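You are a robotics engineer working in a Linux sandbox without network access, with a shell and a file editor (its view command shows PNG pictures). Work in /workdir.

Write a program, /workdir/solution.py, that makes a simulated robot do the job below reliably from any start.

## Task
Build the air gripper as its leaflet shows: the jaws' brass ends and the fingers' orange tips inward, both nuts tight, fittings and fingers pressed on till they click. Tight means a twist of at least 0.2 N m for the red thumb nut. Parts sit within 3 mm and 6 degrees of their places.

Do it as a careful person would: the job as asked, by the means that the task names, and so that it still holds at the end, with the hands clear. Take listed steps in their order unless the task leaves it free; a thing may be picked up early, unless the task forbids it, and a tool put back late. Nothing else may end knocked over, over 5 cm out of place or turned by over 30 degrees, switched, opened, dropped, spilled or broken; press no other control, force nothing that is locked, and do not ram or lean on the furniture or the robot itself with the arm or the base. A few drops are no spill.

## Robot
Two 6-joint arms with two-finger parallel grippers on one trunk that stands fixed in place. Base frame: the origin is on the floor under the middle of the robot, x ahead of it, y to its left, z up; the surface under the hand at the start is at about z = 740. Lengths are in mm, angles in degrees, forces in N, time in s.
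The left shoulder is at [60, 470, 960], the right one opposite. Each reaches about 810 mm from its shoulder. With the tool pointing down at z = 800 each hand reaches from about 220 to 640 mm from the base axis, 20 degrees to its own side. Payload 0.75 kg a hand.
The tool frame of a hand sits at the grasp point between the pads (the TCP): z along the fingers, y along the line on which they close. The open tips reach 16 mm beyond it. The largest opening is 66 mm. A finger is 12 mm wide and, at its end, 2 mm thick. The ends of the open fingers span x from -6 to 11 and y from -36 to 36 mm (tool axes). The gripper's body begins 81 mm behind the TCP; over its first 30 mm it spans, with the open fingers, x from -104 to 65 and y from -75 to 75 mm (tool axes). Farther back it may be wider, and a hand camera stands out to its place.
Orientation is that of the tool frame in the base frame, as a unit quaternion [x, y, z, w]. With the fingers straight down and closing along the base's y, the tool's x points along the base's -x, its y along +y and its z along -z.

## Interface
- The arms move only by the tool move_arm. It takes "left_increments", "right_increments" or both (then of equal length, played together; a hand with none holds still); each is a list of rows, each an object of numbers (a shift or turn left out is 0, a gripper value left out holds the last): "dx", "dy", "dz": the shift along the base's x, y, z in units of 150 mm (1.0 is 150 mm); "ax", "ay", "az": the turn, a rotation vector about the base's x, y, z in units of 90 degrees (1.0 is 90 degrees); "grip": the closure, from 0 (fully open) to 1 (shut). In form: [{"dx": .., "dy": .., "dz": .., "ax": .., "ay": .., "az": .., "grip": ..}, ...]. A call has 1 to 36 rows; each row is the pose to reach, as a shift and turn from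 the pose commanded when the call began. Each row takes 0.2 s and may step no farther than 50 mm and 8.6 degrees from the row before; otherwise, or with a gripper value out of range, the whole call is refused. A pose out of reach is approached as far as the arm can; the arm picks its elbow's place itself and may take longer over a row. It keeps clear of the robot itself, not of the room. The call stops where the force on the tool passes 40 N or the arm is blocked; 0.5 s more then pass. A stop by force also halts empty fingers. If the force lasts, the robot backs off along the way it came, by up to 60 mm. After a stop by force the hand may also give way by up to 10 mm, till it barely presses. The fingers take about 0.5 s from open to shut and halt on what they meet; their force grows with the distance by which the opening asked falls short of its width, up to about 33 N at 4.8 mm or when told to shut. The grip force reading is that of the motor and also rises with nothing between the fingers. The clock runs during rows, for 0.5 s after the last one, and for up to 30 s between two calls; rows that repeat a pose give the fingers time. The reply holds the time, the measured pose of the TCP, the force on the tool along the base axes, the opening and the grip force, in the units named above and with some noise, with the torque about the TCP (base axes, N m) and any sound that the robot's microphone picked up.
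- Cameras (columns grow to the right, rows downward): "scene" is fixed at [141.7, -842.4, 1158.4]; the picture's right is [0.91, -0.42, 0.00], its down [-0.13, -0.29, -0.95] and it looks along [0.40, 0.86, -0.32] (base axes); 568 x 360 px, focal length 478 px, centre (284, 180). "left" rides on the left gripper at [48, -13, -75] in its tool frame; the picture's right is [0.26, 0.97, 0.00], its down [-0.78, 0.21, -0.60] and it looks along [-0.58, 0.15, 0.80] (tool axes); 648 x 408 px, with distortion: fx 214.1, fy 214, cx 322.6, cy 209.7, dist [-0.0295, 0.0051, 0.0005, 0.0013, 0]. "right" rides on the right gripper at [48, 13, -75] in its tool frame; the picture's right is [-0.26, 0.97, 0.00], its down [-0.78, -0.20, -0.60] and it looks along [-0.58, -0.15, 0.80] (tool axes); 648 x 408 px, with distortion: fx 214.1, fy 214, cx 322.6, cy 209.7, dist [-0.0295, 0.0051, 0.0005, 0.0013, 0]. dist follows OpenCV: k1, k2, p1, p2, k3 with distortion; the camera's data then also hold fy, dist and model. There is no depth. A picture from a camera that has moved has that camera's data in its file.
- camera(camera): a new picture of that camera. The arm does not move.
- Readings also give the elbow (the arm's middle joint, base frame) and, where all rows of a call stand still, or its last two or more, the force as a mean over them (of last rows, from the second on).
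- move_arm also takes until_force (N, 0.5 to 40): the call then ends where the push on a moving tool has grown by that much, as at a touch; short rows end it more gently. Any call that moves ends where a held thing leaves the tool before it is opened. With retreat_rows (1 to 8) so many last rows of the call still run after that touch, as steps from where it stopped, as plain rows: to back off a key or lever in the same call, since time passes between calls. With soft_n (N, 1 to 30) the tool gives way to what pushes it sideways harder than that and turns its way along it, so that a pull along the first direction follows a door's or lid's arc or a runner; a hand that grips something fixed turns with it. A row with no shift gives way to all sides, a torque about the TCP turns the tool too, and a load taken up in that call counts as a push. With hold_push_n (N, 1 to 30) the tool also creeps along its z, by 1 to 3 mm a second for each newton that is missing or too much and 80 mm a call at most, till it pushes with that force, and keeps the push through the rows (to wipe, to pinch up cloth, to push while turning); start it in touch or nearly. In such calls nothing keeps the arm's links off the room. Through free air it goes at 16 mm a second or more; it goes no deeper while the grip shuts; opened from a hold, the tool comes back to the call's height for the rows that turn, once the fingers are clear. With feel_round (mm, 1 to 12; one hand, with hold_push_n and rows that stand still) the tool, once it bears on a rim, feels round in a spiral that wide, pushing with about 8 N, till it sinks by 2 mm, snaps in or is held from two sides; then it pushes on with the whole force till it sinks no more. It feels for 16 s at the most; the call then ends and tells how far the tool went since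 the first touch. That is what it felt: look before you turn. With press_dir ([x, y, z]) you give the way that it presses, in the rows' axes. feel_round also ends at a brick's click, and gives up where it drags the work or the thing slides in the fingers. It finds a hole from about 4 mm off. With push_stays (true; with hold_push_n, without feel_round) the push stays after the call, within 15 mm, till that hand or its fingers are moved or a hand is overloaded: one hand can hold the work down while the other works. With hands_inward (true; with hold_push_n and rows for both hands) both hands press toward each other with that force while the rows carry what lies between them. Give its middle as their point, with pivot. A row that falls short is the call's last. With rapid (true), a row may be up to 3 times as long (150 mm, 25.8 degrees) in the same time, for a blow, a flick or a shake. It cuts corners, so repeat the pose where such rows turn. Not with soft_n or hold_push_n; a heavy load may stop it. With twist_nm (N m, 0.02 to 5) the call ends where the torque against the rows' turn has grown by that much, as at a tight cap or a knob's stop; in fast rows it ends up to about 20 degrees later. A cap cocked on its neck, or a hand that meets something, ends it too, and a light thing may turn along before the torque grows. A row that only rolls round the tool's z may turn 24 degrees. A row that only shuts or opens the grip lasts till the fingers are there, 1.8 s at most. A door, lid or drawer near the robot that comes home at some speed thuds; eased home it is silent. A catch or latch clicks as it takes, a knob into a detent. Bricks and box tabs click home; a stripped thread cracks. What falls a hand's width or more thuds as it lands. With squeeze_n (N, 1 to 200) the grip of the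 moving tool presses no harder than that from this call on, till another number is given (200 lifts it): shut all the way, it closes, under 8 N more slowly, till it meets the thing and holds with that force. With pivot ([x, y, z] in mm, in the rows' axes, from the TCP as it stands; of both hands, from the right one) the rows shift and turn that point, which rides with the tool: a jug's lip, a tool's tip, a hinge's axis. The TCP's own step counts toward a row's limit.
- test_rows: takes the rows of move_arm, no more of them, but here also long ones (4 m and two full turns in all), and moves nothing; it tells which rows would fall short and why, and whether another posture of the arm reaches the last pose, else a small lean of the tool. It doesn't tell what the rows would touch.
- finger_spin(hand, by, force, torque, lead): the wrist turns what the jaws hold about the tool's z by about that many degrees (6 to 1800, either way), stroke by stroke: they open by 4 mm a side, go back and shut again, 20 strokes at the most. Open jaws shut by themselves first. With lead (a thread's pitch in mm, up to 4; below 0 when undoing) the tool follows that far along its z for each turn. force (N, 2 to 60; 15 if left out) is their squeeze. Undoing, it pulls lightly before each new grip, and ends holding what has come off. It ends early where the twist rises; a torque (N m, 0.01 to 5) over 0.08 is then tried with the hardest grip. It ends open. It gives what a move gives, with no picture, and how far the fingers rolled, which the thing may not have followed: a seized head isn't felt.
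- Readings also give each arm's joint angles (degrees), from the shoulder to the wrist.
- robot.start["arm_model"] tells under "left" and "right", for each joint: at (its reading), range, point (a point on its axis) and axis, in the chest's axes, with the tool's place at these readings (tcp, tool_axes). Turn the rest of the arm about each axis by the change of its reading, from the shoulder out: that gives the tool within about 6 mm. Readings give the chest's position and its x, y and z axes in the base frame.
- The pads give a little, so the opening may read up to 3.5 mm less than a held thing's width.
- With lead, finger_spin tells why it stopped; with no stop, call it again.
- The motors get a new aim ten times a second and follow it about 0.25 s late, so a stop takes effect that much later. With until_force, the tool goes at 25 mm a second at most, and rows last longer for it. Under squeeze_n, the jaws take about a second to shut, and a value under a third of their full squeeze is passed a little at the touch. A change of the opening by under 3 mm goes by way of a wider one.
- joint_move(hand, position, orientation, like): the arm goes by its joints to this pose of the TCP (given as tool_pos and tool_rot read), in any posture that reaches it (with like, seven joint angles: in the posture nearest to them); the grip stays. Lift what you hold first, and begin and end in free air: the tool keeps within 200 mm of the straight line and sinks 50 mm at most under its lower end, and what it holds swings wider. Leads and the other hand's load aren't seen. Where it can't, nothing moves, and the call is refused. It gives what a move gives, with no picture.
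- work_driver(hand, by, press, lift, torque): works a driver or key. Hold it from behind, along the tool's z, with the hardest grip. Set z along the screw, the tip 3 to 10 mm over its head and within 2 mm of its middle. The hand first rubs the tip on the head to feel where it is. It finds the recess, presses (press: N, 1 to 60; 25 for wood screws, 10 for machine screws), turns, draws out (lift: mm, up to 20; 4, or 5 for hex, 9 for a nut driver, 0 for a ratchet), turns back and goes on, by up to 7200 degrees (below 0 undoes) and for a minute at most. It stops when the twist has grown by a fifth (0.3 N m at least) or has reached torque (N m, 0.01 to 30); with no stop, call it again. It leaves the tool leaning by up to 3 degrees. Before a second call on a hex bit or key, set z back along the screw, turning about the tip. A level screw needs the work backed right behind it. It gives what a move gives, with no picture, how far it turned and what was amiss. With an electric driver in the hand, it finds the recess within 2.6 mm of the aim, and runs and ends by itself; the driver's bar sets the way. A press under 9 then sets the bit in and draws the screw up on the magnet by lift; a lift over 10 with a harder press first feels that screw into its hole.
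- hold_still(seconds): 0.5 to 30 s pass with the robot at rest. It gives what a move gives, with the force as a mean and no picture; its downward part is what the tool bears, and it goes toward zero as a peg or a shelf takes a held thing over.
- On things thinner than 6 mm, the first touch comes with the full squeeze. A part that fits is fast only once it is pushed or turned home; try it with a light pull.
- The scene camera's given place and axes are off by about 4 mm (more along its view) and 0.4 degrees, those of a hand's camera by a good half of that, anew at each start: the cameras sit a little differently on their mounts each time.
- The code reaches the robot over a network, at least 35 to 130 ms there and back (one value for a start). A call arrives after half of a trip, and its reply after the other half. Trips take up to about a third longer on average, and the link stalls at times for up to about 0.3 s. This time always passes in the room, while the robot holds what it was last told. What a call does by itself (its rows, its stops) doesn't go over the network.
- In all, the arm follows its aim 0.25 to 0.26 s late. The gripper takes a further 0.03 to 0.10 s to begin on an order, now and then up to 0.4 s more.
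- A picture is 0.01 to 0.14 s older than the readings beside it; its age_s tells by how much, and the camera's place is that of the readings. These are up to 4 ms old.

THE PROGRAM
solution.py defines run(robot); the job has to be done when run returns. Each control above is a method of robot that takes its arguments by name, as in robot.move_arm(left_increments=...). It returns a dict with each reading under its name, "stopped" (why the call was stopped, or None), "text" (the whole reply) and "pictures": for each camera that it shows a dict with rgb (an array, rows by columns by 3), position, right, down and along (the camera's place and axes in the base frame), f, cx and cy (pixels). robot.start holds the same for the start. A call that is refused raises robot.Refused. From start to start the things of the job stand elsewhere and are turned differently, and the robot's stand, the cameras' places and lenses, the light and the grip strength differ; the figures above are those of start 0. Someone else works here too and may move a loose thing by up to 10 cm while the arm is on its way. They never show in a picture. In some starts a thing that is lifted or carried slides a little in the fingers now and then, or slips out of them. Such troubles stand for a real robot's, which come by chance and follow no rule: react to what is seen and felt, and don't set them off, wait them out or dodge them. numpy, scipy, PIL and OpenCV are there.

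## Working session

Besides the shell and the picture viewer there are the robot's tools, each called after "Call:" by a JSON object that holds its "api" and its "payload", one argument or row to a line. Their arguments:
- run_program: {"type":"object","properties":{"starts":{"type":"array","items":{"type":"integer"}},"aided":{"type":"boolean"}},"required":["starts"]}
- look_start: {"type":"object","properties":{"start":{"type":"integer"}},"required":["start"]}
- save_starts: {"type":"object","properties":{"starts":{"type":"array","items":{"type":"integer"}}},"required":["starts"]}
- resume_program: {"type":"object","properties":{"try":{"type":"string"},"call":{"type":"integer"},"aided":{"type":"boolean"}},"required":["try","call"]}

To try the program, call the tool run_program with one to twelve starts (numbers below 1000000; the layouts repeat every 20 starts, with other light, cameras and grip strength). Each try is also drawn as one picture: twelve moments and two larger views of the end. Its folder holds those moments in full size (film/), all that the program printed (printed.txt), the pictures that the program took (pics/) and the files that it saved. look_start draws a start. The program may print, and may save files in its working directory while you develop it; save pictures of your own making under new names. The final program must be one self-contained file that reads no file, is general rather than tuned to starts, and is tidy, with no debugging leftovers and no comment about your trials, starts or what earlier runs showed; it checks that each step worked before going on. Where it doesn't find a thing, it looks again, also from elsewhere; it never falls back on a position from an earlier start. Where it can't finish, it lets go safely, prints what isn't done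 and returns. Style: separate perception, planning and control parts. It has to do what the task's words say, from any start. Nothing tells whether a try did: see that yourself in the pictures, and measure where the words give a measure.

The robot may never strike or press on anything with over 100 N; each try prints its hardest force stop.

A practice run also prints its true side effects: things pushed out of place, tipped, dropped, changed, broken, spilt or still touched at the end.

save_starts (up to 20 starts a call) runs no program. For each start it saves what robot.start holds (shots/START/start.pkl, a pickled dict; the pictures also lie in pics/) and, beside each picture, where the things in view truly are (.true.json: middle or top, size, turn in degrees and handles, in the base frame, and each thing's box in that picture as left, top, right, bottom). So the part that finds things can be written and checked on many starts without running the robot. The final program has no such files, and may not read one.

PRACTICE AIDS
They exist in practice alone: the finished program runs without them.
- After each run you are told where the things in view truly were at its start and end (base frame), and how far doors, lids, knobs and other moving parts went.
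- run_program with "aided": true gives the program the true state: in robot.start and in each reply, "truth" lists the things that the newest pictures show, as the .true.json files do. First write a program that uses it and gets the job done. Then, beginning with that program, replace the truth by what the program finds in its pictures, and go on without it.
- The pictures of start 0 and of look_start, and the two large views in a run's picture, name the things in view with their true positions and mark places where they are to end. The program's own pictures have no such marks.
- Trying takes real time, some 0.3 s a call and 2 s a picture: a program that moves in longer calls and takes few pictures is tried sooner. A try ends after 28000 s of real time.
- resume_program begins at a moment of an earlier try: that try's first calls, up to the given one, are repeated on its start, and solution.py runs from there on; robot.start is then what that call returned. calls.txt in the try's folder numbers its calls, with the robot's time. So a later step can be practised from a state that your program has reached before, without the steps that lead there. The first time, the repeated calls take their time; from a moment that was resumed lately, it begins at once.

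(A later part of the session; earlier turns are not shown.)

```bash
cd /workdir; cat src/f_world.py src/e_filter.py
```

```text
# ======================================================================================
# Perception: the things on the table
# ======================================================================================

GOOD_SUPPORT = 0.3
MAP_CELL = 2.0
MAP_X, MAP_Y = np.arange(230, 830, MAP_CELL), np.arange(-480, 330, MAP_CELL)


class Thing:
    """One thing. Its place is in the frame of the hand that holds it or the board it stands in, else of the base."""

    def __init__(self, kind, estimator):
        self.kind = kind
        self.place = estimator.add(np.eye(4), np.zeros(6))
        self.holder = None
        self.nest = None
        self.known = False
        self.seat = None
        self.staged = False
        self.misses = 0
        self.support = 0.0

    def linked(self):
        if self.holder:
            return self.holder.tool() @ self.place.linked()
        return self.nest.linked() @ self.place.linked() if self.nest else self.place.linked()

    @property
    def pose(self):
        return self.linked().pose if self.holder or self.nest else self.place.value

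    def slack(self, scale=1.0):
        """How it may have shifted unnoticed."""
        if self.holder:
            return spread_matrix(scale * np.array([1.0, 0.3, 1.5, 1.5, 3.0, 0.0 if self.kind.round else 1.5]))
        swivel = 0.0 if self.kind.round else 40 / self.kind.radius
        return spread_matrix(scale * np.array([1.2, 1.2, 0.1, 0.02, 0.02, swivel]))


class View:
    """A picture of a hand's camera, without what the hand's own fingers hide."""

    def __init__(self, shot, hand):
        self.hand, self.picture = hand, Picture(shot)
        hand.move_to(told_pose(shot) @ inverse(hand.told_mount))
        self.seen = set()

    def mask_fingers(self):
        to_camera = inverse(self.hand.mount.value)
        hulls = [apply(to_camera, points) for hull in (FINGER_BLADE, FINGER_KNUCKLE)
                 for points in both_fingers(hull, self.hand.width)]
        self.picture.cover(hulls, 2)

    def from_above(self, image, z):
        """The image as it lies on the level z."""
        grid = np.stack(np.broadcast_arrays(MAP_X[:, None], MAP_Y[None, :], z), -1)
        points = apply(inverse(self.hand.camera().pose), grid)
        pixels = self.picture.project(points)
        usable = self.picture.is_free(pixels) & (points[..., 2] > 0.45 * np.linalg.norm(points, axis=-1))
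        return sample(image, pixels) * usable


def patches(top_view, size, count):
    """The places, with their yaws, where a map holds patches of that size."""
    width, length = size
    reach = int(0.5 * np.hypot(width, length) / MAP_CELL) + 6
    x, y = np.meshgrid(*[np.arange(-reach, reach + 1) * MAP_CELL] * 2, indexing="ij")
    yaws = np.arange(-90, 90, 360 / reach) if max(size) > 40 else np.zeros(1)
    responses = []
    for yaw in np.radians(yaws):
        outside = np.maximum(np.abs(x * np.cos(yaw) + y * np.sin(yaw)) - width / 2,
                             np.abs(y * np.cos(yaw) - x * np.sin(yaw)) - length / 2)
        inside, ring = outside <= 0, (outside > 3) & (outside < 11)
        kernel = (inside / inside.sum() - 0.8 * ring / ring.sum()).astype(np.float32)
        responses.append(cv2.filter2D(top_view.astype(np.float32), -1, kernel, borderType=cv2.BORDER_CONSTANT))
    best, turned = np.max(responses, 0), np.argmax(responses, 0)
    peaks = np.argwhere((best == ndimage.maximum_filter(best, max(7, int(min(size) / MAP_CELL)))) & (best > 0.12))
    peaks = sorted(peaks, key=lambda peak: -best[tuple(peak)])[:count]
    return [(MAP_X[i], MAP_Y[j], yaws[turned[i, j]]) for i, j in peaks]


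class World:
    """What is known of the hands and the things, kept up to date from pictures."""

    def __init__(self, start):
        self.filter = Filter()
        self.hands = {side: Hand(start, side, self.filter) for side in ("left", "right")}
        self.things = [Thing(kind, self.filter) for name, kind in KINDS.items() for _ in range(1 + (name in PAIRS))]

    def all(self, name):
        return [thing for thing in self.things if thing.kind.name == name]

    def one(self, name):
        return self.all(name)[0]

    def known(self, *but):
        return [thing for thing in self.things if thing.known and thing not in but]

    def take_in(self, shot, side):
        """Updates everything that a picture shows, and returns the view."""
        view = View(shot, self.hands[side])
        self.calibrate(view)
        view.mask_fingers()
        for thing in sorted(self.known(), key=lambda thing: thing.holder is None):
            if thing.holder in (None, view.hand):
                self.observe(view, thing)
        return view

    def calibrate(self, view):
        """Finds how the camera sits on its mount from the edges of the open fingers."""
        hand = view.hand
        if hand.calibrations >= 6 or hand.width < 25 or any(thing.holder is hand for thing in self.things):
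            return
        seen, shape = Linked(np.eye(4)).seen_from(hand.mount.linked()), finger_outline(hand.width)
        covariance = self.filter.spread(seen) + spread_matrix((0.5, 0.5, 0.5, 0.05, 0.05, 0.05))
        start = search(view.picture, shape, seen.pose, covariance, most=4000)[1]
        match = Match(view.picture, shape, seen.pose, covariance, start, noise=0.5)
        if match.support > 0.45:
            self.absorb(seen, match)
            hand.calibrations += 1

    def absorb(self, seen, match):
        step = gap(match.pose, seen.pose)
        self.filter.update(seen, match.information, match.pull + match.information @ step,
                           match.floor + np.diag(np.square(0.05 * step)))

    def screens(self, camera, kind, place, *but):
        """The other things that may stand between the camera and a thing of that kind, in the camera's frame."""
        back = inverse(camera)
        middle = apply(back @ place, kind.middle)
        found = []
        for other in self.known(*but):
            at = back @ other.pose
            centre = apply(at, other.kind.middle)
            share = np.clip(centre @ middle / (middle @ middle), 0, 1)
            if np.linalg.norm(centre - share * middle) < other.kind.radius + kind.radius:
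                found.append((other.kind.shape, at))
        return found

    def match(self, view, thing, scale):
        """Fits a thing near where it is believed to be; returns its linked pose in the camera too."""
        camera = view.hand.camera()
        seen = thing.linked().seen_from(camera)
        axes = thing.holder.tool().pose[:3, :3] if thing.holder else np.eye(3)
        into_camera = both_turned(camera.pose[:3, :3].T @ axes)
        covariance = self.filter.spread(seen) + into_camera @ thing.slack(scale) @ into_camera.T
        screens = self.screens(camera.pose, thing.kind, thing.pose, thing)
        start = search(view.picture, thing.kind.shape, seen.pose, covariance, screens)[1]
        return seen, Match(view.picture, thing.kind.shape, seen.pose, covariance, start, screens)

    def observe(self, view, thing, scale=1.0):
        """Looks for a thing where it should be and learns from it. Tells whether it was there."""
        seen, match = self.match(view, thing, scale)
        if match.support < GOOD_SUPPORT:
            thing.misses += match.share > 0.6 and match.expected > 25
            return False
        step = gap(match.pose, seen.pose)
        if step @ np.linalg.solve(self.filter.spread(seen) + match.covariance + match.floor, step) > 12:
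            if thing.kind.fixed:
                self.filter.loosen(view.hand.drift, spread_matrix(Hand.DRIFT))
            else:
                self.filter.loosen(thing.place, thing.slack(scale))
        self.absorb(seen, match)
        thing.misses, thing.support = 0, match.support
        view.seen.add(thing)
        return True

    def take_up(self, thing, hand, spin, point, grasp):
        """The pads have closed on a point of the thing: they centre it and square it to themselves."""
        ideal = inverse(grasp) @ pose(point)
        pinch = (thing.linked() @ Linked(upright(0, 0, 0, spin) @ pose(point))).seen_from(hand.tool())
        kept = np.array([1.0, 0, 1, 0, 1, 0])
        pinch = Linked(nudged(ideal, kept * gap(pinch.pose, ideal)), kept[:, None] * pinch.slope)
        held = pinch @ Linked(pose(-point))
        carry = carry_over(held.pose[:3, 3] - pinch.pose[:3, 3])
        self.filter.assign(thing.place, held, carry @ spread_matrix((0.4, 0.4, 0.5, 1.5, 1.5, 1.0)) @ carry.T)
        if thing.nest:
            self.filter.loosen(thing.nest.place, thing.nest.slack())
        thing.holder, thing.nest, thing.misses = hand, None, 0

    def put_down(self, thing, place, shift, tilt=0.05):
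        """The thing has been let go and should rest at the pose, give or take a level shift."""
        swivel = 0.0 if thing.kind.round else 30 * shift / thing.kind.radius
        thing.holder, thing.misses = None, 0
        self.filter.assign(thing.place, Linked(place), spread_matrix((shift, shift, 0.2, tilt, tilt, swivel)))

    def unexplained(self, view):
        """A mask of the picture without the known things, except for the board that others stand on."""
        mask = np.ones(view.picture.free.shape, np.float32)
        back = inverse(view.hand.camera().pose)
        for thing in self.known(self.one("board")):
            for _, corners in thing.kind.shape.solids:
                points = apply(back @ thing.pose, corners)
                if points[:, 2].min() > 5:
                    hull = cv2.convexHull(np.round(view.picture.project(points)).astype(np.int32))
                    cv2.fillConvexPoly(mask, hull, 0)
                    cv2.polylines(mask, [hull], True, 0, 3)
        return mask

    def guesses(self, view, kind):
        """Groups of poses, one group for each patch of the picture that might belong to such a thing."""
        mask = self.unexplained(view)
        for stuff, spot, size in kind.keys:
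            top_view = view.from_above(view.picture.stuff(stuff) * mask, TABLE_Z + kind.level + spot[2])
            for x, y, yaw in patches(top_view, size, 3 if max(size) > 40 else 5):
                if max(size) > 40:
                    yaws = [yaw, yaw + 180][:3 - len(kind.turns)]
                else:
                    yaws = [0] if kind.round else range(0, 360, 20)
                yield [upright(x, y, TABLE_Z + kind.level + spot[2], yaw) @ pose(np.negative(spot)) for yaw in yaws]

    def trial(self, view, kind, places):
        """The best match among some rough poses, as (support, pose in the base frame)."""
        camera = view.hand.camera()
        shift, swivel = 2.5 + 0.04 * kind.radius, 0.0 if kind.round else 4.0 if kind.radius > 40 else 6.0
        rough = spread_matrix((shift, shift, 0.5, 0.1, 0.1, swivel), camera.pose[:3, :3].T)
        screens = self.screens(camera.pose, kind, places[0])
        starts = []
        for place in places:
            seen = Linked(place).seen_from(camera)
            covariance = self.filter.spread(seen)
            keep_depth = np.outer(*[np.r_[unit(seen.pose[:3, 3]), 0, 0, 0]] * 2)
            keep_depth[3:, 3:] = np.eye(3)
            covariance = rough + keep_depth @ covariance @ keep_depth
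            starts.append((*search(view.picture, kind.shape, seen.pose, covariance, screens, 700), covariance))
        starts.sort(key=lambda start: -start[0])
        matches = [Match(view.picture, kind.shape, start, covariance, start, screens) for _, start, covariance in starts[:3]]
        best = max(matches, key=lambda match: match.support)
        return best.support * (best.share > 0.45), best

    def find(self, view, name):
        """Looks all over the picture for the things of a kind whose places aren't known."""
        missing = [thing for thing in self.all(name) if not thing.known]
        if not missing:
            return
        kind = KINDS[name]
        trials = [(*self.trial(view, kind, places), places) for places in self.guesses(view, kind)]
        camera = view.hand.camera().pose
        for support, match, places in sorted(trials, key=lambda trial: -trial[0]):
            if not missing or support < GOOD_SUPPORT + 0.05:
                break
            place = camera @ match.pose
            if any(np.linalg.norm(place[:2, 3] - other.pose[:2, 3]) < 12 for other in self.known()):
                continue
            self.admit(view, missing.pop(0), match, places[0][2, 3])

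    def admit(self, view, thing, match, level):
        """Enters a thing that was just found, standing on the given level."""
        camera = view.hand.camera().pose
        place = camera @ match.pose
        eye, ray = camera[:3, 3], place[:3, 3] - camera[:3, 3]
        place = upright(*(eye + ray * (level - eye[2]) / ray[2]), yaw_of(place))
        swivel = 0.0 if thing.kind.round else 15.0
        self.filter.assign(thing.place, Linked(place), spread_matrix((30, 30, 0.2, 0.05, 0.05, swivel)))
        self.absorb(thing.linked().seen_from(view.hand.camera()), match)
        thing.known, thing.misses = True, 0
        thing.known = self.observe(view, thing)

    def find_leaflet(self, view):
        """Looks for the leaflet behind the body."""
        leaflet, body = self.one("leaflet"), self.one("body")
        if leaflet.known or not body.known:
            return
        camera = view.hand.camera().pose
        covariance = spread_matrix((18, 18, 0.5, 0.1, 0.1, 2), camera[:3, :3].T)
        matches = []
        for x, y in itertools.product((120, 180, 240), (-60, 0, 60, 120)):
            place = body.pose @ pose((x, y, 0))
            screens = self.screens(camera, leaflet.kind, place)
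            start = search(view.picture, leaflet.kind.shape, inverse(camera) @ place, covariance, screens, 600)[1]
            matches.append(Match(view.picture, leaflet.kind.shape, start, covariance, start, screens))
        best = max(matches, key=lambda match: match.support * match.expected)
        if best.support > 0.5:
            self.admit(view, leaflet, best, TABLE_Z)

    def fill_nests(self, view):
        """Enters the small parts at their nests in the board, which is turned so that their colours agree."""
        board = self.one("board")
        nests = [(KINDS[name], nest) for name, places in NESTS.items() for nest in places]

        def agreement(place):
            back = inverse(view.hand.camera().pose) @ place
            pixels = view.picture.project(apply(back, [np.add(nest, kind.keys[0][1]) for kind, nest in nests]))
            return sum(sample(cv2.blur(view.picture.stuff(kind.keys[0][0]), (7, 7)), pixel[None])[0]
                       for (kind, _), pixel in zip(nests, pixels))

        half_turn = upright(0, 0, 0, 180)
        if agreement(board.pose @ half_turn) > agreement(board.pose):
            self.filter.assign(board.place, board.linked() @ Linked(half_turn), np.zeros((6, 6)))
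        for name, places in NESTS.items():
            for thing, nest in zip(self.all(name), places):
                self.filter.assign(thing.place, Linked(pose(nest)), spread_matrix((0.5, 0.5, 0.3, 0.3, 0.3, 0)))
                thing.nest, thing.known = board, True
        for name in NESTS:
            for thing in self.all(name):
                self.observe(view, thing)


# ======================================================================================
# Perception: one Kalman filter for the errors of the arms and the poses of the things
# ======================================================================================

STATE_SIZE = 150


class Linked:
    """A pose that depends on the filter's state, with the slope of its step against that state."""

    def __init__(self, frame, slope=None):
        self.pose = frame
        self.slope = np.zeros((6, STATE_SIZE)) if slope is None else slope

    def __matmul__(self, other):
        frame = self.pose @ other.pose
        carried = carry_over(frame[:3, 3] - self.pose[:3, 3]) @ self.slope
        return Linked(frame, carried + both_turned(self.pose[:3, :3]) @ other.slope)

    def seen_from(self, viewer):
        carried = carry_over(self.pose[:3, 3] - viewer.pose[:3, 3]) @ viewer.slope
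        return Linked(inverse(viewer.pose) @ self.pose, both_turned(viewer.pose[:3, :3].T) @ (self.slope - carried))


def spread_matrix(sigmas, rotation=np.eye(3)):
    """The covariance of a step whose parts have these sigmas along the axes of the rotation."""
    root = both_turned(rotation) * np.asarray(sigmas, float)
    return root @ root.T


class Unknown:
    """A piece of the filter's state: a pose or a row of numbers."""

    def __init__(self, value, span):
        self.value, self.span = value, span

    def shift(self, step):
        self.value = nudged(self.value, step) if self.value.ndim == 2 else self.value + step

    def linked(self):
        return Linked(self.value, np.eye(STATE_SIZE)[self.span])


class Filter:
    def __init__(self):
        self.covariance = np.zeros((STATE_SIZE, STATE_SIZE))
        self.unknowns = []

    def add(self, value, sigmas):
        first = self.unknowns[-1].span.stop if self.unknowns else 0
        self.unknowns.append(Unknown(value, slice(first, first + len(sigmas))))
        self.loosen(self.unknowns[-1], np.diag(np.square(sigmas)))
        return self.unknowns[-1]

    def loosen(self, unknown, covariance):
        self.covariance[unknown.span, unknown.span] += covariance

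    def assign(self, unknown, linked, covariance):
        """Makes a pose of the state equal to a linked pose, give or take the covariance."""
        unknown.value = linked.pose
        rows = linked.slope @ self.covariance
        own = rows @ linked.slope.T
        self.covariance[unknown.span] = rows
        self.covariance[:, unknown.span] = rows.T
        self.covariance[unknown.span, unknown.span] = own + covariance

    def fade(self, unknown, kept, sigmas):
        """Keeps a share of some numbers and lets the rest of them be new."""
        unknown.value = kept * unknown.value
        self.covariance[unknown.span] *= kept
        self.covariance[:, unknown.span] *= kept
        self.loosen(unknown, (1 - kept ** 2) * np.diag(np.square(sigmas)))

    def spread(self, linked):
        return linked.slope @ self.covariance @ linked.slope.T

    def update(self, linked, information, pull, floor):
        """Takes in a measurement of the linked pose's step, given in information form plus a noise floor."""
        shared = self.covariance @ linked.slope.T
        gain = shared @ np.linalg.inv(np.eye(6) + information @ (linked.slope @ shared + floor))
        change = gain @ pull
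        self.covariance -= gain @ information @ shared.T
        self.covariance = (self.covariance + self.covariance.T) / 2
        for unknown in self.unknowns:
            unknown.shift(change[unknown.span])


class Hand:
    """Where a hand and its camera truly are for a pose that the motors read."""

    DRIFT = (0.7, 0.7, 0.7, 0.25, 0.25, 0.25)

    def __init__(self, start, side, estimator):
        self.side, self.filter = side, estimator
        self.linkage = Linkage(start, side)
        self.read = read_pose(start, side)
        self.width = start[f"{side}_grip_width"]
        self.told_mount = inverse(self.read) @ told_pose(start["pictures"][side])
        self.mount = estimator.add(self.told_mount, (2.5, 2.5, 3.0, 0.25, 0.25, 0.25))
        self.joints = estimator.add(np.zeros(6), (1.0, 1.0, 1.5, 2.0, 2.5, 2.5))
        self.base = estimator.add(np.zeros(3), (2.0, 2.0, 3.0))
        self.drift = estimator.add(np.zeros(6), self.DRIFT)
        self.calibrations = 0

    def move_to(self, read):
        """The error that the joints' offsets don't explain changes with the way travelled."""
        step = gap(read, self.read)
        way = np.linalg.norm(step[:3]) / 300 + np.linalg.norm(step[3:]) / 70
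        self.filter.fade(self.drift, np.exp(-way), self.DRIFT)
        self.read = read

    def true_for(self, read):
        return nudged(self.linkage.bent(read, self.joints.value), self.drift.value + np.r_[self.base.value, 0, 0, 0])

    def read_for(self, true):
        read = true
        for _ in range(4):
            read = nudged(read, gap(true, self.true_for(read)))
        return read

    def tool(self):
        linked = Linked(self.true_for(self.read))
        linked.slope[:, self.joints.span] = self.linkage.slopes(self.read)
        linked.slope[:3, self.base.span] = np.eye(3)
        linked.slope[:, self.drift.span] = np.eye(6)
        return linked

    def camera(self):
        return self.tool() @ self.mount.linked()


def read_pose(reply, side):
    return pose(reply[f"{side}_tool_pos"], Rotation.from_quat(reply[f"{side}_tool_rot"]).as_matrix())
```

```bash
cd /workdir; cat src/g_planning.py; cat devtail.py
```

```text
# ======================================================================================
# Planning: room, reach and ways
# ======================================================================================

DOWN = np.diag([-1.0, 1.0, -1.0])
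PINCH = np.array([PAD_X, 0.0, 13.0])
LEAST_SLACK, EASY_SLACK = 10.0, 38.0
HAND_BOXES = {
    "rail": ((-27, 27), (-76, 76), (-112, -80)),
    "camera": ((25, 65), (-27, 27), (-93, -67)),
    "bracket": ((-112, -27), (-28, 28), (-137, -90)),
    "wrist": ((-38, 38), (-38, 38), (-200, -112)),
}


def tool_pose(pinch, yaw=0.0, lean=0.0):
    """The tool with its pads at a point, turned about the vertical, then leaning about the line they close on."""
    rotation = turn((0, 0, yaw)) @ turn((0, -lean, 0)) @ DOWN
    return pose(pinch - rotation @ PINCH, rotation)


class Hull:
    """A convex piece of the hand or its load, in the tool's frame, that is to keep a margin."""

    def __init__(self, points, margin=0.0):
        self.points, self.margin = np.asarray(points, float), margin
        self.planes = np.unique(ConvexHull(self.points).equations.round(4), axis=0)


@functools.cache
def hand_hulls(width):
    hulls = [Hull(list(itertools.product(*box)), 5.0) for box in HAND_BOXES.values()]
    for shape, margin in ((FINGER_BLADE, 0.0), (FINGER_KNUCKLE, 2.0)):
        hulls += [Hull(points, margin) for points in both_fingers(shape, width)]
    return hulls


@functools.cache
def wire_points(kind):
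    """Points along all edges of a kind's solids."""
    points = []
    for _, corners in kind.shape.solids:
        lower, upper = np.split(corners[::max(1, len(corners) // 24)], 2)
        for starts, ends in ((lower, upper), (lower, np.roll(lower, 1, 0)), (upper, np.roll(upper, 1, 0))):
            for start, end in zip(starts, ends):
                points.append(np.linspace(start, end, int(np.linalg.norm(end - start) / 4) + 2))
    return np.concatenate(points)


class Room:
    """The table and the things on it, as obstacles."""

    FAR = 40.0

    def __init__(self, placed):
        """placed lists (kind, pose)."""
        self.points = np.concatenate([apply(place, wire_points(kind)) for kind, place in placed] + [np.zeros((0, 3))])
        shape = Shape()
        for kind, place in placed:
            shape.include(kind.shape, place, edges=False)
        self.planes = [planes for planes, _ in shape.solids]
        self.low = np.array([corners.min(0) for _, corners in shape.solids]).reshape(-1, 3) - self.FAR
        self.high = np.array([corners.max(0) for _, corners in shape.solids]).reshape(-1, 3) + self.FAR

    def clearance(self, tool, hulls):
        """About the smallest distance between the hulls and the obstacles."""
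        corners = apply(tool, np.concatenate([hull.points for hull in hulls]))
        margins = np.concatenate([np.full(len(hull.points), hull.margin) for hull in hulls])
        least = min(self.FAR, (corners[:, 2] - TABLE_Z - margins).min())
        near = ((corners[:, None] > self.low) & (corners[:, None] < self.high)).all(2)
        for index in np.flatnonzero(near.any(0)):
            planes, chosen = self.planes[index], near[:, index]
            least = min(least, ((corners[chosen] @ planes[:, :3].T - planes[:, 3]).max(1) - margins[chosen]).min())
        within = ((self.points > corners.min(0) - self.FAR) & (self.points < corners.max(0) + self.FAR)).all(1)
        points = apply(inverse(tool), self.points[within])
        for hull in hulls if len(points) else ():
            least = min(least, (points @ hull.planes[:, :3].T + hull.planes[:, 3]).max(1).min() - hull.margin)
        return least


def strain(linkage, tool):
    """What a pose of the tool asks of an arm; infinite where it can't be taken."""
    slack = linkage.slack(tool)
    if slack < LEAST_SLACK:
        return np.inf
    twist, pitch, roll = np.abs(linkage.wrist_angles(tool))
    if twist > 80 or not 14 < pitch < 115 or roll > 163:
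        return np.inf
    return 0.04 * max(EASY_SLACK - slack, 0) ** 2 + 0.1 * twist + 0.05 * roll + 0.3 * max(roll - 110, 0) + 0.5 * max(30 - pitch, 0)


def within_reach(linkage, tool, slack=LEAST_SLACK):
    """The pose, drawn toward the shoulder on its level as far as it must be."""
    line = linkage.wrist(tool) - linkage.shoulder
    span = linkage.upper_arm + linkage.forearm - slack
    excess = np.linalg.norm(line[:2]) - np.sqrt(max(span ** 2 - line[2] ** 2, 0))
    return pose(tool[:3, 3] - max(excess, 0) * unit(line * (1, 1, 0)), tool[:3, :3])


def blend(linkage, start, end, share):
    """A pose between two others, on a way that keeps the wrist's roll within its range."""
    along = unit((1 - share) * start[:3, 2] + share * end[:3, 2])
    position = (1 - share) * start[:3, 3] + share * end[:3, 3]
    swing = np.cross(start[:3, 2], along)
    tool = pose(position, turn(unit(swing) * np.degrees(np.arcsin(np.linalg.norm(swing)))) @ start[:3, :3])
    roll = (1 - share) * linkage.wrist_angles(start)[2] + share * linkage.wrist_angles(end)[2]
    return pose(position, turn(along * (roll - linkage.wrist_angles(tool)[2])) @ tool[:3, :3])


def leg(linkage, start, end, first=12.0, last=12.0, fastest=42.0):
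    """Poses from one to another whose steps, in mm, grow from the first and shrink to the last."""
    step = gap(end, start)
    roll = abs(linkage.wrist_angles(end)[2] - linkage.wrist_angles(start)[2])
    swing = np.degrees(np.arccos(np.clip(start[:3, 2] @ end[:3, 2], -1, 1)))
    length = max(np.linalg.norm(step[:3]), 5.5 * max(np.linalg.norm(step[3:]), np.hypot(roll, swing)), 1e-3)
    marks = [0.0]
    while marks[-1] < length:
        marks.append(marks[-1] + min(fastest, first + 0.7 * marks[-1], last + 0.4 * (length - marks[-1])))
    if np.linalg.norm(step[3:]) < 10 and roll < 90:
        return [nudged(start, step * mark / marks[-1]) for mark in marks[1:]]
    return [blend(linkage, start, end, mark / marks[-1]) for mark in marks[1:-1]] + [end]


def way(linkage, room, hulls, start, goal):
    """Poses that lead clear of the room from the start to the goal and come down on it from above.

    They keep away from the stretched arm, which is slow to follow.
    """
    near_goal = within_reach(linkage, raised(goal, 12))
    best = (-np.inf, None)
    for height in (0, 810, 845, 880, 915, 950, 1000):
        over_start = within_reach(linkage, raised(start, max(height - start[2, 3], 0)), 28.0)
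        over_goal = within_reach(linkage, raised(goal, max(height - goal[2, 3], 28)), 28.0)
        rise = leg(linkage, start, over_start, 14, 25) if height > start[2, 3] else []
        across = leg(linkage, over_start if rise else start, over_goal, 25, 20)
        across = [within_reach(linkage, tool, 22.0) for tool in across]
        fall = leg(linkage, over_goal, near_goal, 16, 7) + leg(linkage, near_goal, goal, 6, 4)
        margin = min(room.clearance(raised(tool, -8), hulls) for tool in across)
        best = max(best, (margin, rise + across + fall), key=lambda option: option[0])
        if margin > 14:
            break
    return best[1]


# ======================================================================================
# Planning: grasps and seats
# ======================================================================================

class Hold:
    """A way to pinch a thing: the point on it, the turn of the hand about its z and its width there."""

    def __init__(self, point, yaw, width, for_seat=True):
        self.point, self.yaw, self.width, self.for_seat = np.array(point, float), yaw, width, for_seat


HOLDS = {
    "fitting": [Hold((0, 0, 20), 0, 14)],
    "sensor": [Hold((0, 0, 31), 0, 13)],
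    "piston": [Hold((0, 0, 25), 0, 12)],
    "guide": [Hold((0, 0, 8), 90, 48)],
    "jaw": [Hold((0, 0, 21), yaw, 12) for yaw in (0, 90, 180, 270)],
    "cover": [Hold((0, 0, 3), 90, 48)],
    "nut": [Hold((-2, 0, 20), 0, 25)],
    "finger": [*(Hold((0, 0, 36), yaw, 18.5) for yaw in (90, 270)),
               *(Hold((0, 5.6, 42), yaw, 30, for_seat=False) for yaw in (0, 180))],
}
GRASP_PLAY, RELEASE_PLAY = 16.0, 8.0
EASY_COST = 40.0


class Seat:
    """Where a part belongs: on which thing, where on it, and how high above that its guidance begins."""

    def __init__(self, name, base, place, depth):
        self.name, self.base, self.place, self.depth = name, base, place, depth
        self.part = None

    @property
    def pose(self):
        base = self.base.part if isinstance(self.base, Seat) else self.base
        return base.pose @ self.place


def seats_in_order(body):
    """The leaflet's steps."""
    fittings = [Seat("fitting", body, pose((x, y, z - 11)), 11) for x, y, z in PORTS[::-1]]
    sensors = [Seat("sensor", body, pose((x, y, z - 20)), 20) for x, y, z in SENSOR_HOLES[::-1]]
    piston = Seat("piston", body, pose((0, 0, BLOCK_TOP - 20)), 20)
    guide = Seat("guide", body, pose((0, 0, BLOCK_TOP)), STUD_TOP - BLOCK_TOP)
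    jaws = [Seat("jaw", guide, upright(0, side * 23.5, 4, 90 + 90 * side), 12) for side in (1, -1)]
    cover = Seat("cover", body, pose((0, 0, BLOCK_TOP + GUIDE_HEIGHT)), 19)
    nuts = [Seat("nut", body, pose((0, side * STUD_Y, BLOCK_TOP + GUIDE_HEIGHT + COVER_HEIGHT)), 9) for side in (-1, 1)]
    fingers = [Seat("finger", jaw, pose((0, 0, 18)), 13) for jaw in jaws]
    return [*fittings, *sensors, piston, guide, *jaws, cover, *nuts, *fingers]


class Plan:
    """One carrying of a thing: by which hand, held how, taken under which of its turns, and to what pose."""

    def __init__(self, side, thing, hold, lean, spin, goal, cost):
        self.side, self.thing, self.hold, self.lean = side, thing, hold, lean
        self.spin, self.goal, self.cost = spin, goal, cost
        self.grasp = tool_pose(hold.point, hold.yaw, lean)
        self.seat = None

    @property
    def end(self):
        """The thing's pose at its goal, as it is known now."""
        return self.seat.pose @ self.goal if self.seat else self.goal

    @property
    def put(self):
        """The tool's pose that brings the thing there, as it sits in the hand now."""
        return self.end @ inverse(self.thing.place.value)

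    @property
    def take(self):
        """The tool's pose at the thing, as it is known now."""
        return self.thing.pose @ spun(self.spin) @ self.grasp


def spun(angle):
    return upright(0, 0, 0, angle)


class Planner:
    """Chooses grasps that serve both where a thing is and where it has to go."""

    def __init__(self, world):
        self.world = world

    def room(self, *but):
        return Room([(thing.kind, thing.pose) for thing in self.world.known(*but) if not thing.holder])

    def best_turn(self, side, room, places, grasp, opening, rise):
        """Among poses of a thing, the cost and index of the one that a hand serves best with that grasp."""
        linkage = self.world.hands[side].linkage
        tools = [place @ grasp for place in places]
        costs = [strain(linkage, tool) if linkage.slack(raised(tool, rise)) > LEAST_SLACK else np.inf for tool in tools]
        best = (np.inf, None)
        for index in np.argsort(costs):
            if costs[index] >= best[0]:
                break
            clearance = min(room.clearance(raised(tools[index], height), hand_hulls(opening)) for height in (0, rise / 2))
            if clearance > 1.5:
                best = min(best, (costs[index] + 3 * max(5 - clearance, 0), index), key=lambda option: option[0])
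        return best

    def carry(self, side, thing, goals, depth, holds, leans):
        """The best plan for one hand to take the thing to one of the goal poses, or None."""
        room, room_there = self.room(), self.room(thing)
        starts = [thing.pose @ spun(angle) for angle in thing.kind.turns]
        best = None
        for lean, hold in itertools.product(sorted(leans, key=abs), holds):
            if best and best.cost <= abs(lean):
                break
            grasp = tool_pose(hold.point, hold.yaw, lean)
            take, spin = self.best_turn(side, room, starts, grasp, min(hold.width + GRASP_PLAY, OPEN_WIDTH), 25)
            if spin is None:
                continue
            put, goal = self.best_turn(side, room_there, goals, grasp, hold.width + RELEASE_PLAY, depth + 15)
            if goal is not None and (not best or abs(lean) + take + put < best.cost):
                best = Plan(side, thing, hold, lean, thing.kind.turns[spin], goals[goal], abs(lean) + take + put)
        return best

    def to_seat(self, thing, seat):
        goals = [seat.pose @ spun(angle) for angle in thing.kind.turns]
        holds = [hold for hold in HOLDS[seat.name] if hold.for_seat]
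        plan = self.carry("right", thing, goals, seat.depth, holds, range(-28, 29, 4))
        if plan:
            plan.seat, plan.goal = seat, inverse(seat.pose) @ plan.goal
        return plan

    def free_spots(self, thing, near):
        """Places on the mat with room round them, the best first."""
        points = self.room(thing).points
        spots = np.array(list(itertools.product(range(290, 461, 10), range(-380, 61, 10))), float)
        free = cKDTree(points[:, :2]).query(spots)[0] - thing.kind.radius
        costs = np.linalg.norm(spots - near, axis=1) + 4 * np.maximum(45 - free, 0) + 1000 * (free < 15)
        return spots[np.argsort(costs)]

    def to_mat(self, thing, seat):
        """A plan that stands the thing where the right hand can take it to its seat."""
        plans = []
        for side, near in (("left", (330, -50)), ("right", (400, -240))):
            x, y = self.free_spots(thing, near)[0]
            if thing.kind.round:
                goals = [upright(x, y, TABLE_Z, angle) for angle in thing.kind.turns]
            else:
                goals = [upright(x, y, TABLE_Z, yaw_of(seat.pose) + angle) for angle in range(-180, 180, 30)]
            plans.append(self.carry(side, thing, goals, 0, HOLDS[seat.name], range(-40, 61, 5)))
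        return min(filter(None, plans), key=lambda plan: plan.cost, default=None)

    def next_move(self, thing, seat):
        """Straight to the seat where that is easy, else by way of the mat."""
        direct = self.to_seat(thing, seat)
        if direct and (direct.cost < EASY_COST or thing.staged):
            return direct
        return self.to_mat(thing, seat) or direct


# ---- development only ----
import pickle as _pickle, time as _time, sys as _sys, os as _os, traceback as _tb
np.set_printoptions(precision=1, suppress=True, linewidth=200)
_NAMES={'gripper piston':'piston','jaw guide':'guide','blue cover plate':'cover','sliding jaw':'jaw','yellow sensor':'sensor','gripper finger':'finger','air fitting':'fitting','red thumb nut':'nut','kit board':'board'}
class _Tap:
    """Logs every call."""
    def __init__(self, robot):
        self.robot, self.start, self.Refused, self.log = robot, robot.start, robot.Refused, []
        self.notes = open('notes.txt', 'w'); self.t0 = _time.time(); self.file = open('log.pkl', 'wb'); self.calls = 0; self.time = 0
        self.state = None
        if RESUME:
            self.state = _pickle.load(open(f'/workdir/runs/{RESUME[0]}/ckpt_{RESUME[1]:04d}.pkl', 'rb'))
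            self.calls = RESUME[1]; self.now = robot.start; self.start = self.state['start']
        _pickle.dump(('start', {}, self.start), self.file)
        self.views = open('views.pkl', 'wb')
    def __getattr__(self, name):
        def call(**kw):
            self.calls += 1
            r = getattr(self.robot, name)(**kw)
            if name != 'camera': _pickle.dump((name, kw, r, self.calls), self.file); self.file.flush()
            self.time = r.get('time', self.time); self.last = r
            extra = [l for l in r['text'].split('\n') if l and not l.startswith(('time', 'left', 'right', 'chest', 'truth', 'stops so far'))] if name != 'camera' else []
            if extra or r['stopped']: note('   !!', name, r['stopped'] or '', *[e for e in extra if not r['stopped'] or r['stopped'] not in e])
            return r
        return call
def note(*a):
    print(f'[{_TAP.calls} {_TAP.time:.0f}s]', *a, file=_TAP.notes, flush=True)
def _tap(robot):
    global _TAP
    _TAP = _Tap(robot); return _TAP
def _plain(o):
    return {k: v for k, v in vars(o).items() if isinstance(v, (int, float, bool, str, np.ndarray, np.number, np.bool_, set, tuple)) or v is None}
def _world_state(W):
    return dict(cov=W.filter.covariance.astype(np.float64), values=[u.value for u in W.filter.unknowns], hands={s: _plain(h) for s, h in W.hands.items()},
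                things=[dict(_plain(t), holder=t.holder.side if t.holder else None, nest=bool(t.nest)) for t in W.things])
def _load_world(W, st):
    W.filter.covariance = st['cov'].copy()
    for u, v in zip(W.filter.unknowns, st['values']): u.value = v
    for s, h in W.hands.items(): vars(h).update(st['hands'][s])
    for t, d in zip(W.things, st['things']):
        vars(t).update(d); t.holder = W.hands.get(d['holder']); t.nest = W.one('board') if d.get('nest') else None
def _truth(r):
    t = r.get('truth') or []
    if isinstance(t, dict): t = t.get('things', [])
    return t
def _looked(job, view, reply):
    W = job.world
    _pickle.dump(dict(call=_TAP.calls, side=view.hand.side, shot=reply['pictures'][view.hand.side], world=_world_state(W), truth=_truth(reply),
                      seen=[W.things.index(t) for t in view.seen]), _TAP.views); _TAP.views.flush()
    tool = view.hand.tool().pose
    near = sorted([t for t in W.known() if t.kind.name not in ('board', 'leaflet')], key=lambda t: np.linalg.norm(apply(t.pose, t.kind.middle) - apply(tool, PINCH)))[:2]
    out = []
    for t in near:
        txt = f"{t.kind.name}{'(held)' if t.holder else ''} {f'{t.support:.2f}' if t in view.seen else 'MISS'}"
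        c = [x for x in _truth(reply) if _NAMES.get(x['name']) == t.kind.name]
        if c:
            m = apply(t.pose, t.kind.middle); x = min(c, key=lambda x: np.linalg.norm(m - x['centre']))
            txt += f" est-true {np.round(m - x['centre'], 1)} z {x['foot_top_z']} tilt {x['tilt']}/{tilt_of(t.pose):.0f}"
        out.append(txt)
    note('   look', view.hand.side, '; '.join(out))
def _report(job):
    note('WORLD', '; '.join(f"{t.kind.name} {t.pose[:3, 3].round().astype(int)} {yaw_of(t.pose):.0f} {t.support:.2f}" if t.known else t.kind.name + ' NONE' for t in job.world.things))
def _checkpoint(job, plan=None):
    W = job.world
    st = dict(start=_TAP.start, world=_world_state(W), arms={s: dict(_plain(a), reply={k: v for k, v in a.reply.items() if k != 'pictures'}) for s, a in job.arms.items()}, job=_plain(job),
              seats=[W.things.index(s.part) if s.part else None for s in job.seats])
    if plan: st['plan'] = dict(_plain(plan), thing=W.things.index(plan.thing), hold=HOLDS[plan.thing.kind.name].index(plan.hold), seat=job.seats.index(plan.seat) if plan.seat else None)
    _pickle.dump(st, open(f'ckpt_{_TAP.calls:04d}.pkl', 'wb')); note('CKPT', _TAP.calls)
def _restore(job, st):
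    W = job.world; _load_world(W, st['world']); vars(job).update(st['job'])
    for s, a in job.arms.items(): vars(a).update(st['arms'][s])
    for s, i in zip(job.seats, st['seats']):
        if i is not None: s.part = W.things[i]; s.part.seat = s
    if 'plan' in st:
        d = st['plan']; plan = Plan.__new__(Plan); vars(plan).update(d); plan.thing = W.things[d['thing']]
        plan.hold = HOLDS[plan.thing.kind.name][d['hold']]; plan.seat = job.seats[d['seat']] if d['seat'] is not None else None
        return plan
def _dev_run(job):
    try:
        plan = _restore(job, _TAP.state) if _TAP.state else None
        if _TAP.state: note('RESUMED', *[gap(read_pose(_TAP.now, s), h.read) for s, h in job.world.hands.items() if s + '_tool_pos' in _TAP.now])
        _experiment(job, plan)
    except Exception:
        note(_tb.format_exc()); print(_tb.format_exc()[-300:])
    note('END real', round(_time.time() - _TAP.t0), 'cpu', round(_time.process_time()))
```

Call:
{"api": "run_program", "payload": {
  "starts": [0,2,4],
  "aided": true
}}

```text
start 0: the program ran to its end; ended at 503 s after 253 calls; force stops 1, the hardest at 40 N; side effects: none; picture: runs/011_start0/film.png
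truly, at the start (base frame, mm): gripper piston middle [534.0, 123.0, 773.0], turned 113.0 degrees; jaw guide middle [401.0, -202.0, 748.0], turned -78.0 degrees; blue cover plate middle [494.0, -328.0, 754.0], turned -81.0 degrees; sliding jaw middle [615.0, -205.0, 755.0], turned 96.0 degrees; yellow sensor middle [402.0, 127.0, 766.0], turned 113.0 degrees; sliding jaw middle [562.0, -351.0, 755.0], turned -63.0 degrees; yellow sensor middle [458.0, 150.0, 766.0], turned 113.0 degrees; gripper finger middle [637.0, -275.0, 766.0], turned -85.0 degrees; air fitting middle [424.0, 76.0, 761.0], turned 113.0 degrees; red thumb nut middle [445.0, 26.0, 769.0], turned 113.0 degrees; gripper finger middle [650.0, -369.0, 766.0], turned 85.0 degrees; air fitting middle [479.0, 100.0, 761.0], turned 113.0 degrees; red thumb nut middle [500.0, 49.0, 769.0], turned 113.0 degrees; kit board middle [479.0, 100.0, 752.0], turned -67.0 degrees; plate rest middle [494.0, -328.0, 746.0], turned -81.0 degrees
truly, at the end (base frame, mm): gripper piston middle [525.0, -121.0, 795.0], turned 56.0 degrees; jaw guide middle [525.0, -121.0, 806.0], turned -90.0 degrees; blue cover plate middle [524.0, -120.0, 816.0], turned -90.0 degrees; yellow sensor middle [402.0, 127.0, 766.0], turned 113.0 degrees; sliding jaw middle [524.0, -102.0, 817.0], turned 90.0 degrees; yellow sensor middle [458.0, 150.0, 766.0], turned 113.0 degrees; gripper finger middle [524.0, -139.0, 846.0], turned -90.0 degrees; air fitting middle [423.0, 76.0, 761.0], turned 113.0 degrees; red thumb nut middle [525.0, -174.0, 840.0], turned -13.0 degrees; gripper finger middle [524.0, -104.0, 846.0], turned 90.0 degrees; air fitting middle [479.0, 99.0, 761.0], turned 113.0 degrees; red thumb nut middle [525.0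, -66.0, 836.0], turned -73.0 degrees; plate rest middle [496.0, -328.0, 746.0], turned -81.0 degrees; kit board middle [479.0, 99.0, 752.0], turned -67.0 degrees; gripper leaflet middle [812.0, -86.0, 873.0], turned -90.0 degrees; locating dowel middle [592.0, -537.0, 761.0], turned -90.0 degrees

start 2: the program ran to its end; ended at 575 s after 261 calls; force stops 0; side effects: none; picture: runs/011_start2/film.png
truly, at the start (base frame, mm): gripper piston middle [487.0, 100.0, 773.0], turned 123.0 degrees; jaw guide middle [377.0, -335.0, 748.0], turned -122.0 degrees; blue cover plate middle [524.0, -309.0, 754.0], turned -85.0 degrees; sliding jaw middle [656.0, -170.0, 755.0], turned 105.0 degrees; yellow sensor middle [357.0, 80.0, 766.0], turned 123.0 degrees; sliding jaw middle [600.0, -382.0, 755.0], turned -123.0 degrees; yellow sensor middle [407.0, 113.0, 766.0], turned 123.0 degrees; gripper finger middle [602.0, -258.0, 766.0], turned -104.0 degrees; air fitting middle [387.0, 34.0, 761.0], turned 123.0 degrees; red thumb nut middle [417.0, -12.0, 769.0], turned 123.0 degrees; gripper finger middle [554.0, -412.0, 766.0], turned 99.0 degrees; air fitting middle [437.0, 67.0, 761.0], turned 123.0 degrees; red thumb nut middle [467.0, 21.0, 769.0], turned 123.0 degrees; kit board middle [437.0, 67.0, 752.0], turned -57.0 degrees; plate rest middle [524.0, -309.0, 746.0], turned -85.0 degrees
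truly, at the end (base frame, mm): gripper piston middle [525.0, -120.0, 795.0], turned 75.0 degrees; jaw guide middle [526.0, -120.0, 806.0], turned -90.0 degrees; blue cover plate middle [526.0, -120.0, 816.0], turned -90.0 degrees; yellow sensor middle [357.0, 80.0, 766.0], turned 123.0 degrees; sliding jaw middle [525.0, -101.0, 817.0], turned 90.0 degrees; yellow sensor middle [407.0, 113.0, 766.0], turned 123.0 degrees; gripper finger middle [525.0, -138.0, 847.0], turned -90.0 degrees; air fitting middle [386.0, 34.0, 761.0], turned 123.0 degrees; red thumb nut middle [525.0, -174.0, 836.0], turned -91.0 degrees; gripper finger middle [525.0, -104.0, 846.0], turned 89.0 degrees; air fitting middle [437.0, 67.0, 761.0], turned 123.0 degrees; red thumb nut middle [525.0, -66.0, 837.0], turned -143.0 degrees; plate rest middle [524.0, -309.0, 746.0], turned -86.0 degrees; kit board middle [437.0, 67.0, 752.0], turned -57.0 degrees; gripper leaflet middle [816.0, -116.0, 873.0], turned -90.0 degrees; steel shaft middle [480.0, -531.0, 760.0], turned -90.0 degrees

start 4: the program ran to its end; ended at 624 s after 266 calls; force stops 5, the hardest at 40 N; side effects: none; picture: runs/011_start4/film.png
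truly, at the start (base frame, mm): gripper piston middle [453.0, 67.0, 773.0], turned 128.0 degrees; jaw guide middle [348.0, -252.0, 748.0], turned -66.0 degrees; blue cover plate middle [543.0, -308.0, 754.0], turned -99.0 degrees; sliding jaw middle [613.0, -234.0, 755.0], turned 91.0 degrees; yellow sensor middle [324.0, 36.0, 766.0], turned 128.0 degrees; sliding jaw middle [619.0, -288.0, 755.0], turned -112.0 degrees; yellow sensor middle [372.0, 73.0, 766.0], turned 128.0 degrees; gripper finger middle [666.0, -157.0, 766.0], turned -105.0 degrees; air fitting middle [358.0, -7.0, 761.0], turned 128.0 degrees; red thumb nut middle [392.0, -50.0, 769.0], turned 128.0 degrees; gripper finger middle [619.0, -392.0, 766.0], turned 117.0 degrees; air fitting middle [406.0, 30.0, 761.0], turned 128.0 degrees; red thumb nut middle [439.0, -13.0, 769.0], turned 128.0 degrees; kit board middle [406.0, 30.0, 752.0], turned -52.0 degrees; steel shaft middle [480.0, -659.0, 760.0], turned -90.0 degrees; steel shaft middle [480.0, -627.0, 760.0], turned -90.0 degrees
truly, at the end (base frame, mm): gripper piston middle [531.0, -116.0, 807.0], turned 78.0 degrees; jaw guide middle [595.0, -146.0, 780.0], turned 180.0 degrees; blue cover plate middle [658.0, -102.0, 755.0], turned -90.0 degrees; sliding jaw middle [613.0, -234.0, 755.0], turned 91.0 degrees; yellow sensor middle [324.0, 37.0, 766.0], turned 128.0 degrees; yellow sensor middle [371.0, 74.0, 766.0], turned 128.0 degrees; gripper finger middle [690.0, -158.0, 766.0], turned -90.0 degrees; air fitting middle [358.0, -6.0, 761.0], turned 128.0 degrees; red thumb nut middle [525.0, -174.0, 832.0], turned 82.0 degrees; gripper finger middle [524.0, -102.0, 824.0], turned 92.0 degrees; air fitting middle [405.0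, 31.0, 761.0], turned 128.0 degrees; red thumb nut middle [525.0, -66.0, 835.0], turned -121.0 degrees; plate rest middle [544.0, -308.0, 746.0], turned -99.0 degrees; kit board middle [405.0, 31.0, 752.0], turned -52.0 degrees; gripper leaflet middle [811.0, -92.0, 873.0], turned -92.0 degrees; steel shaft middle [480.0, -531.0, 760.0], turned -90.0 degrees
```

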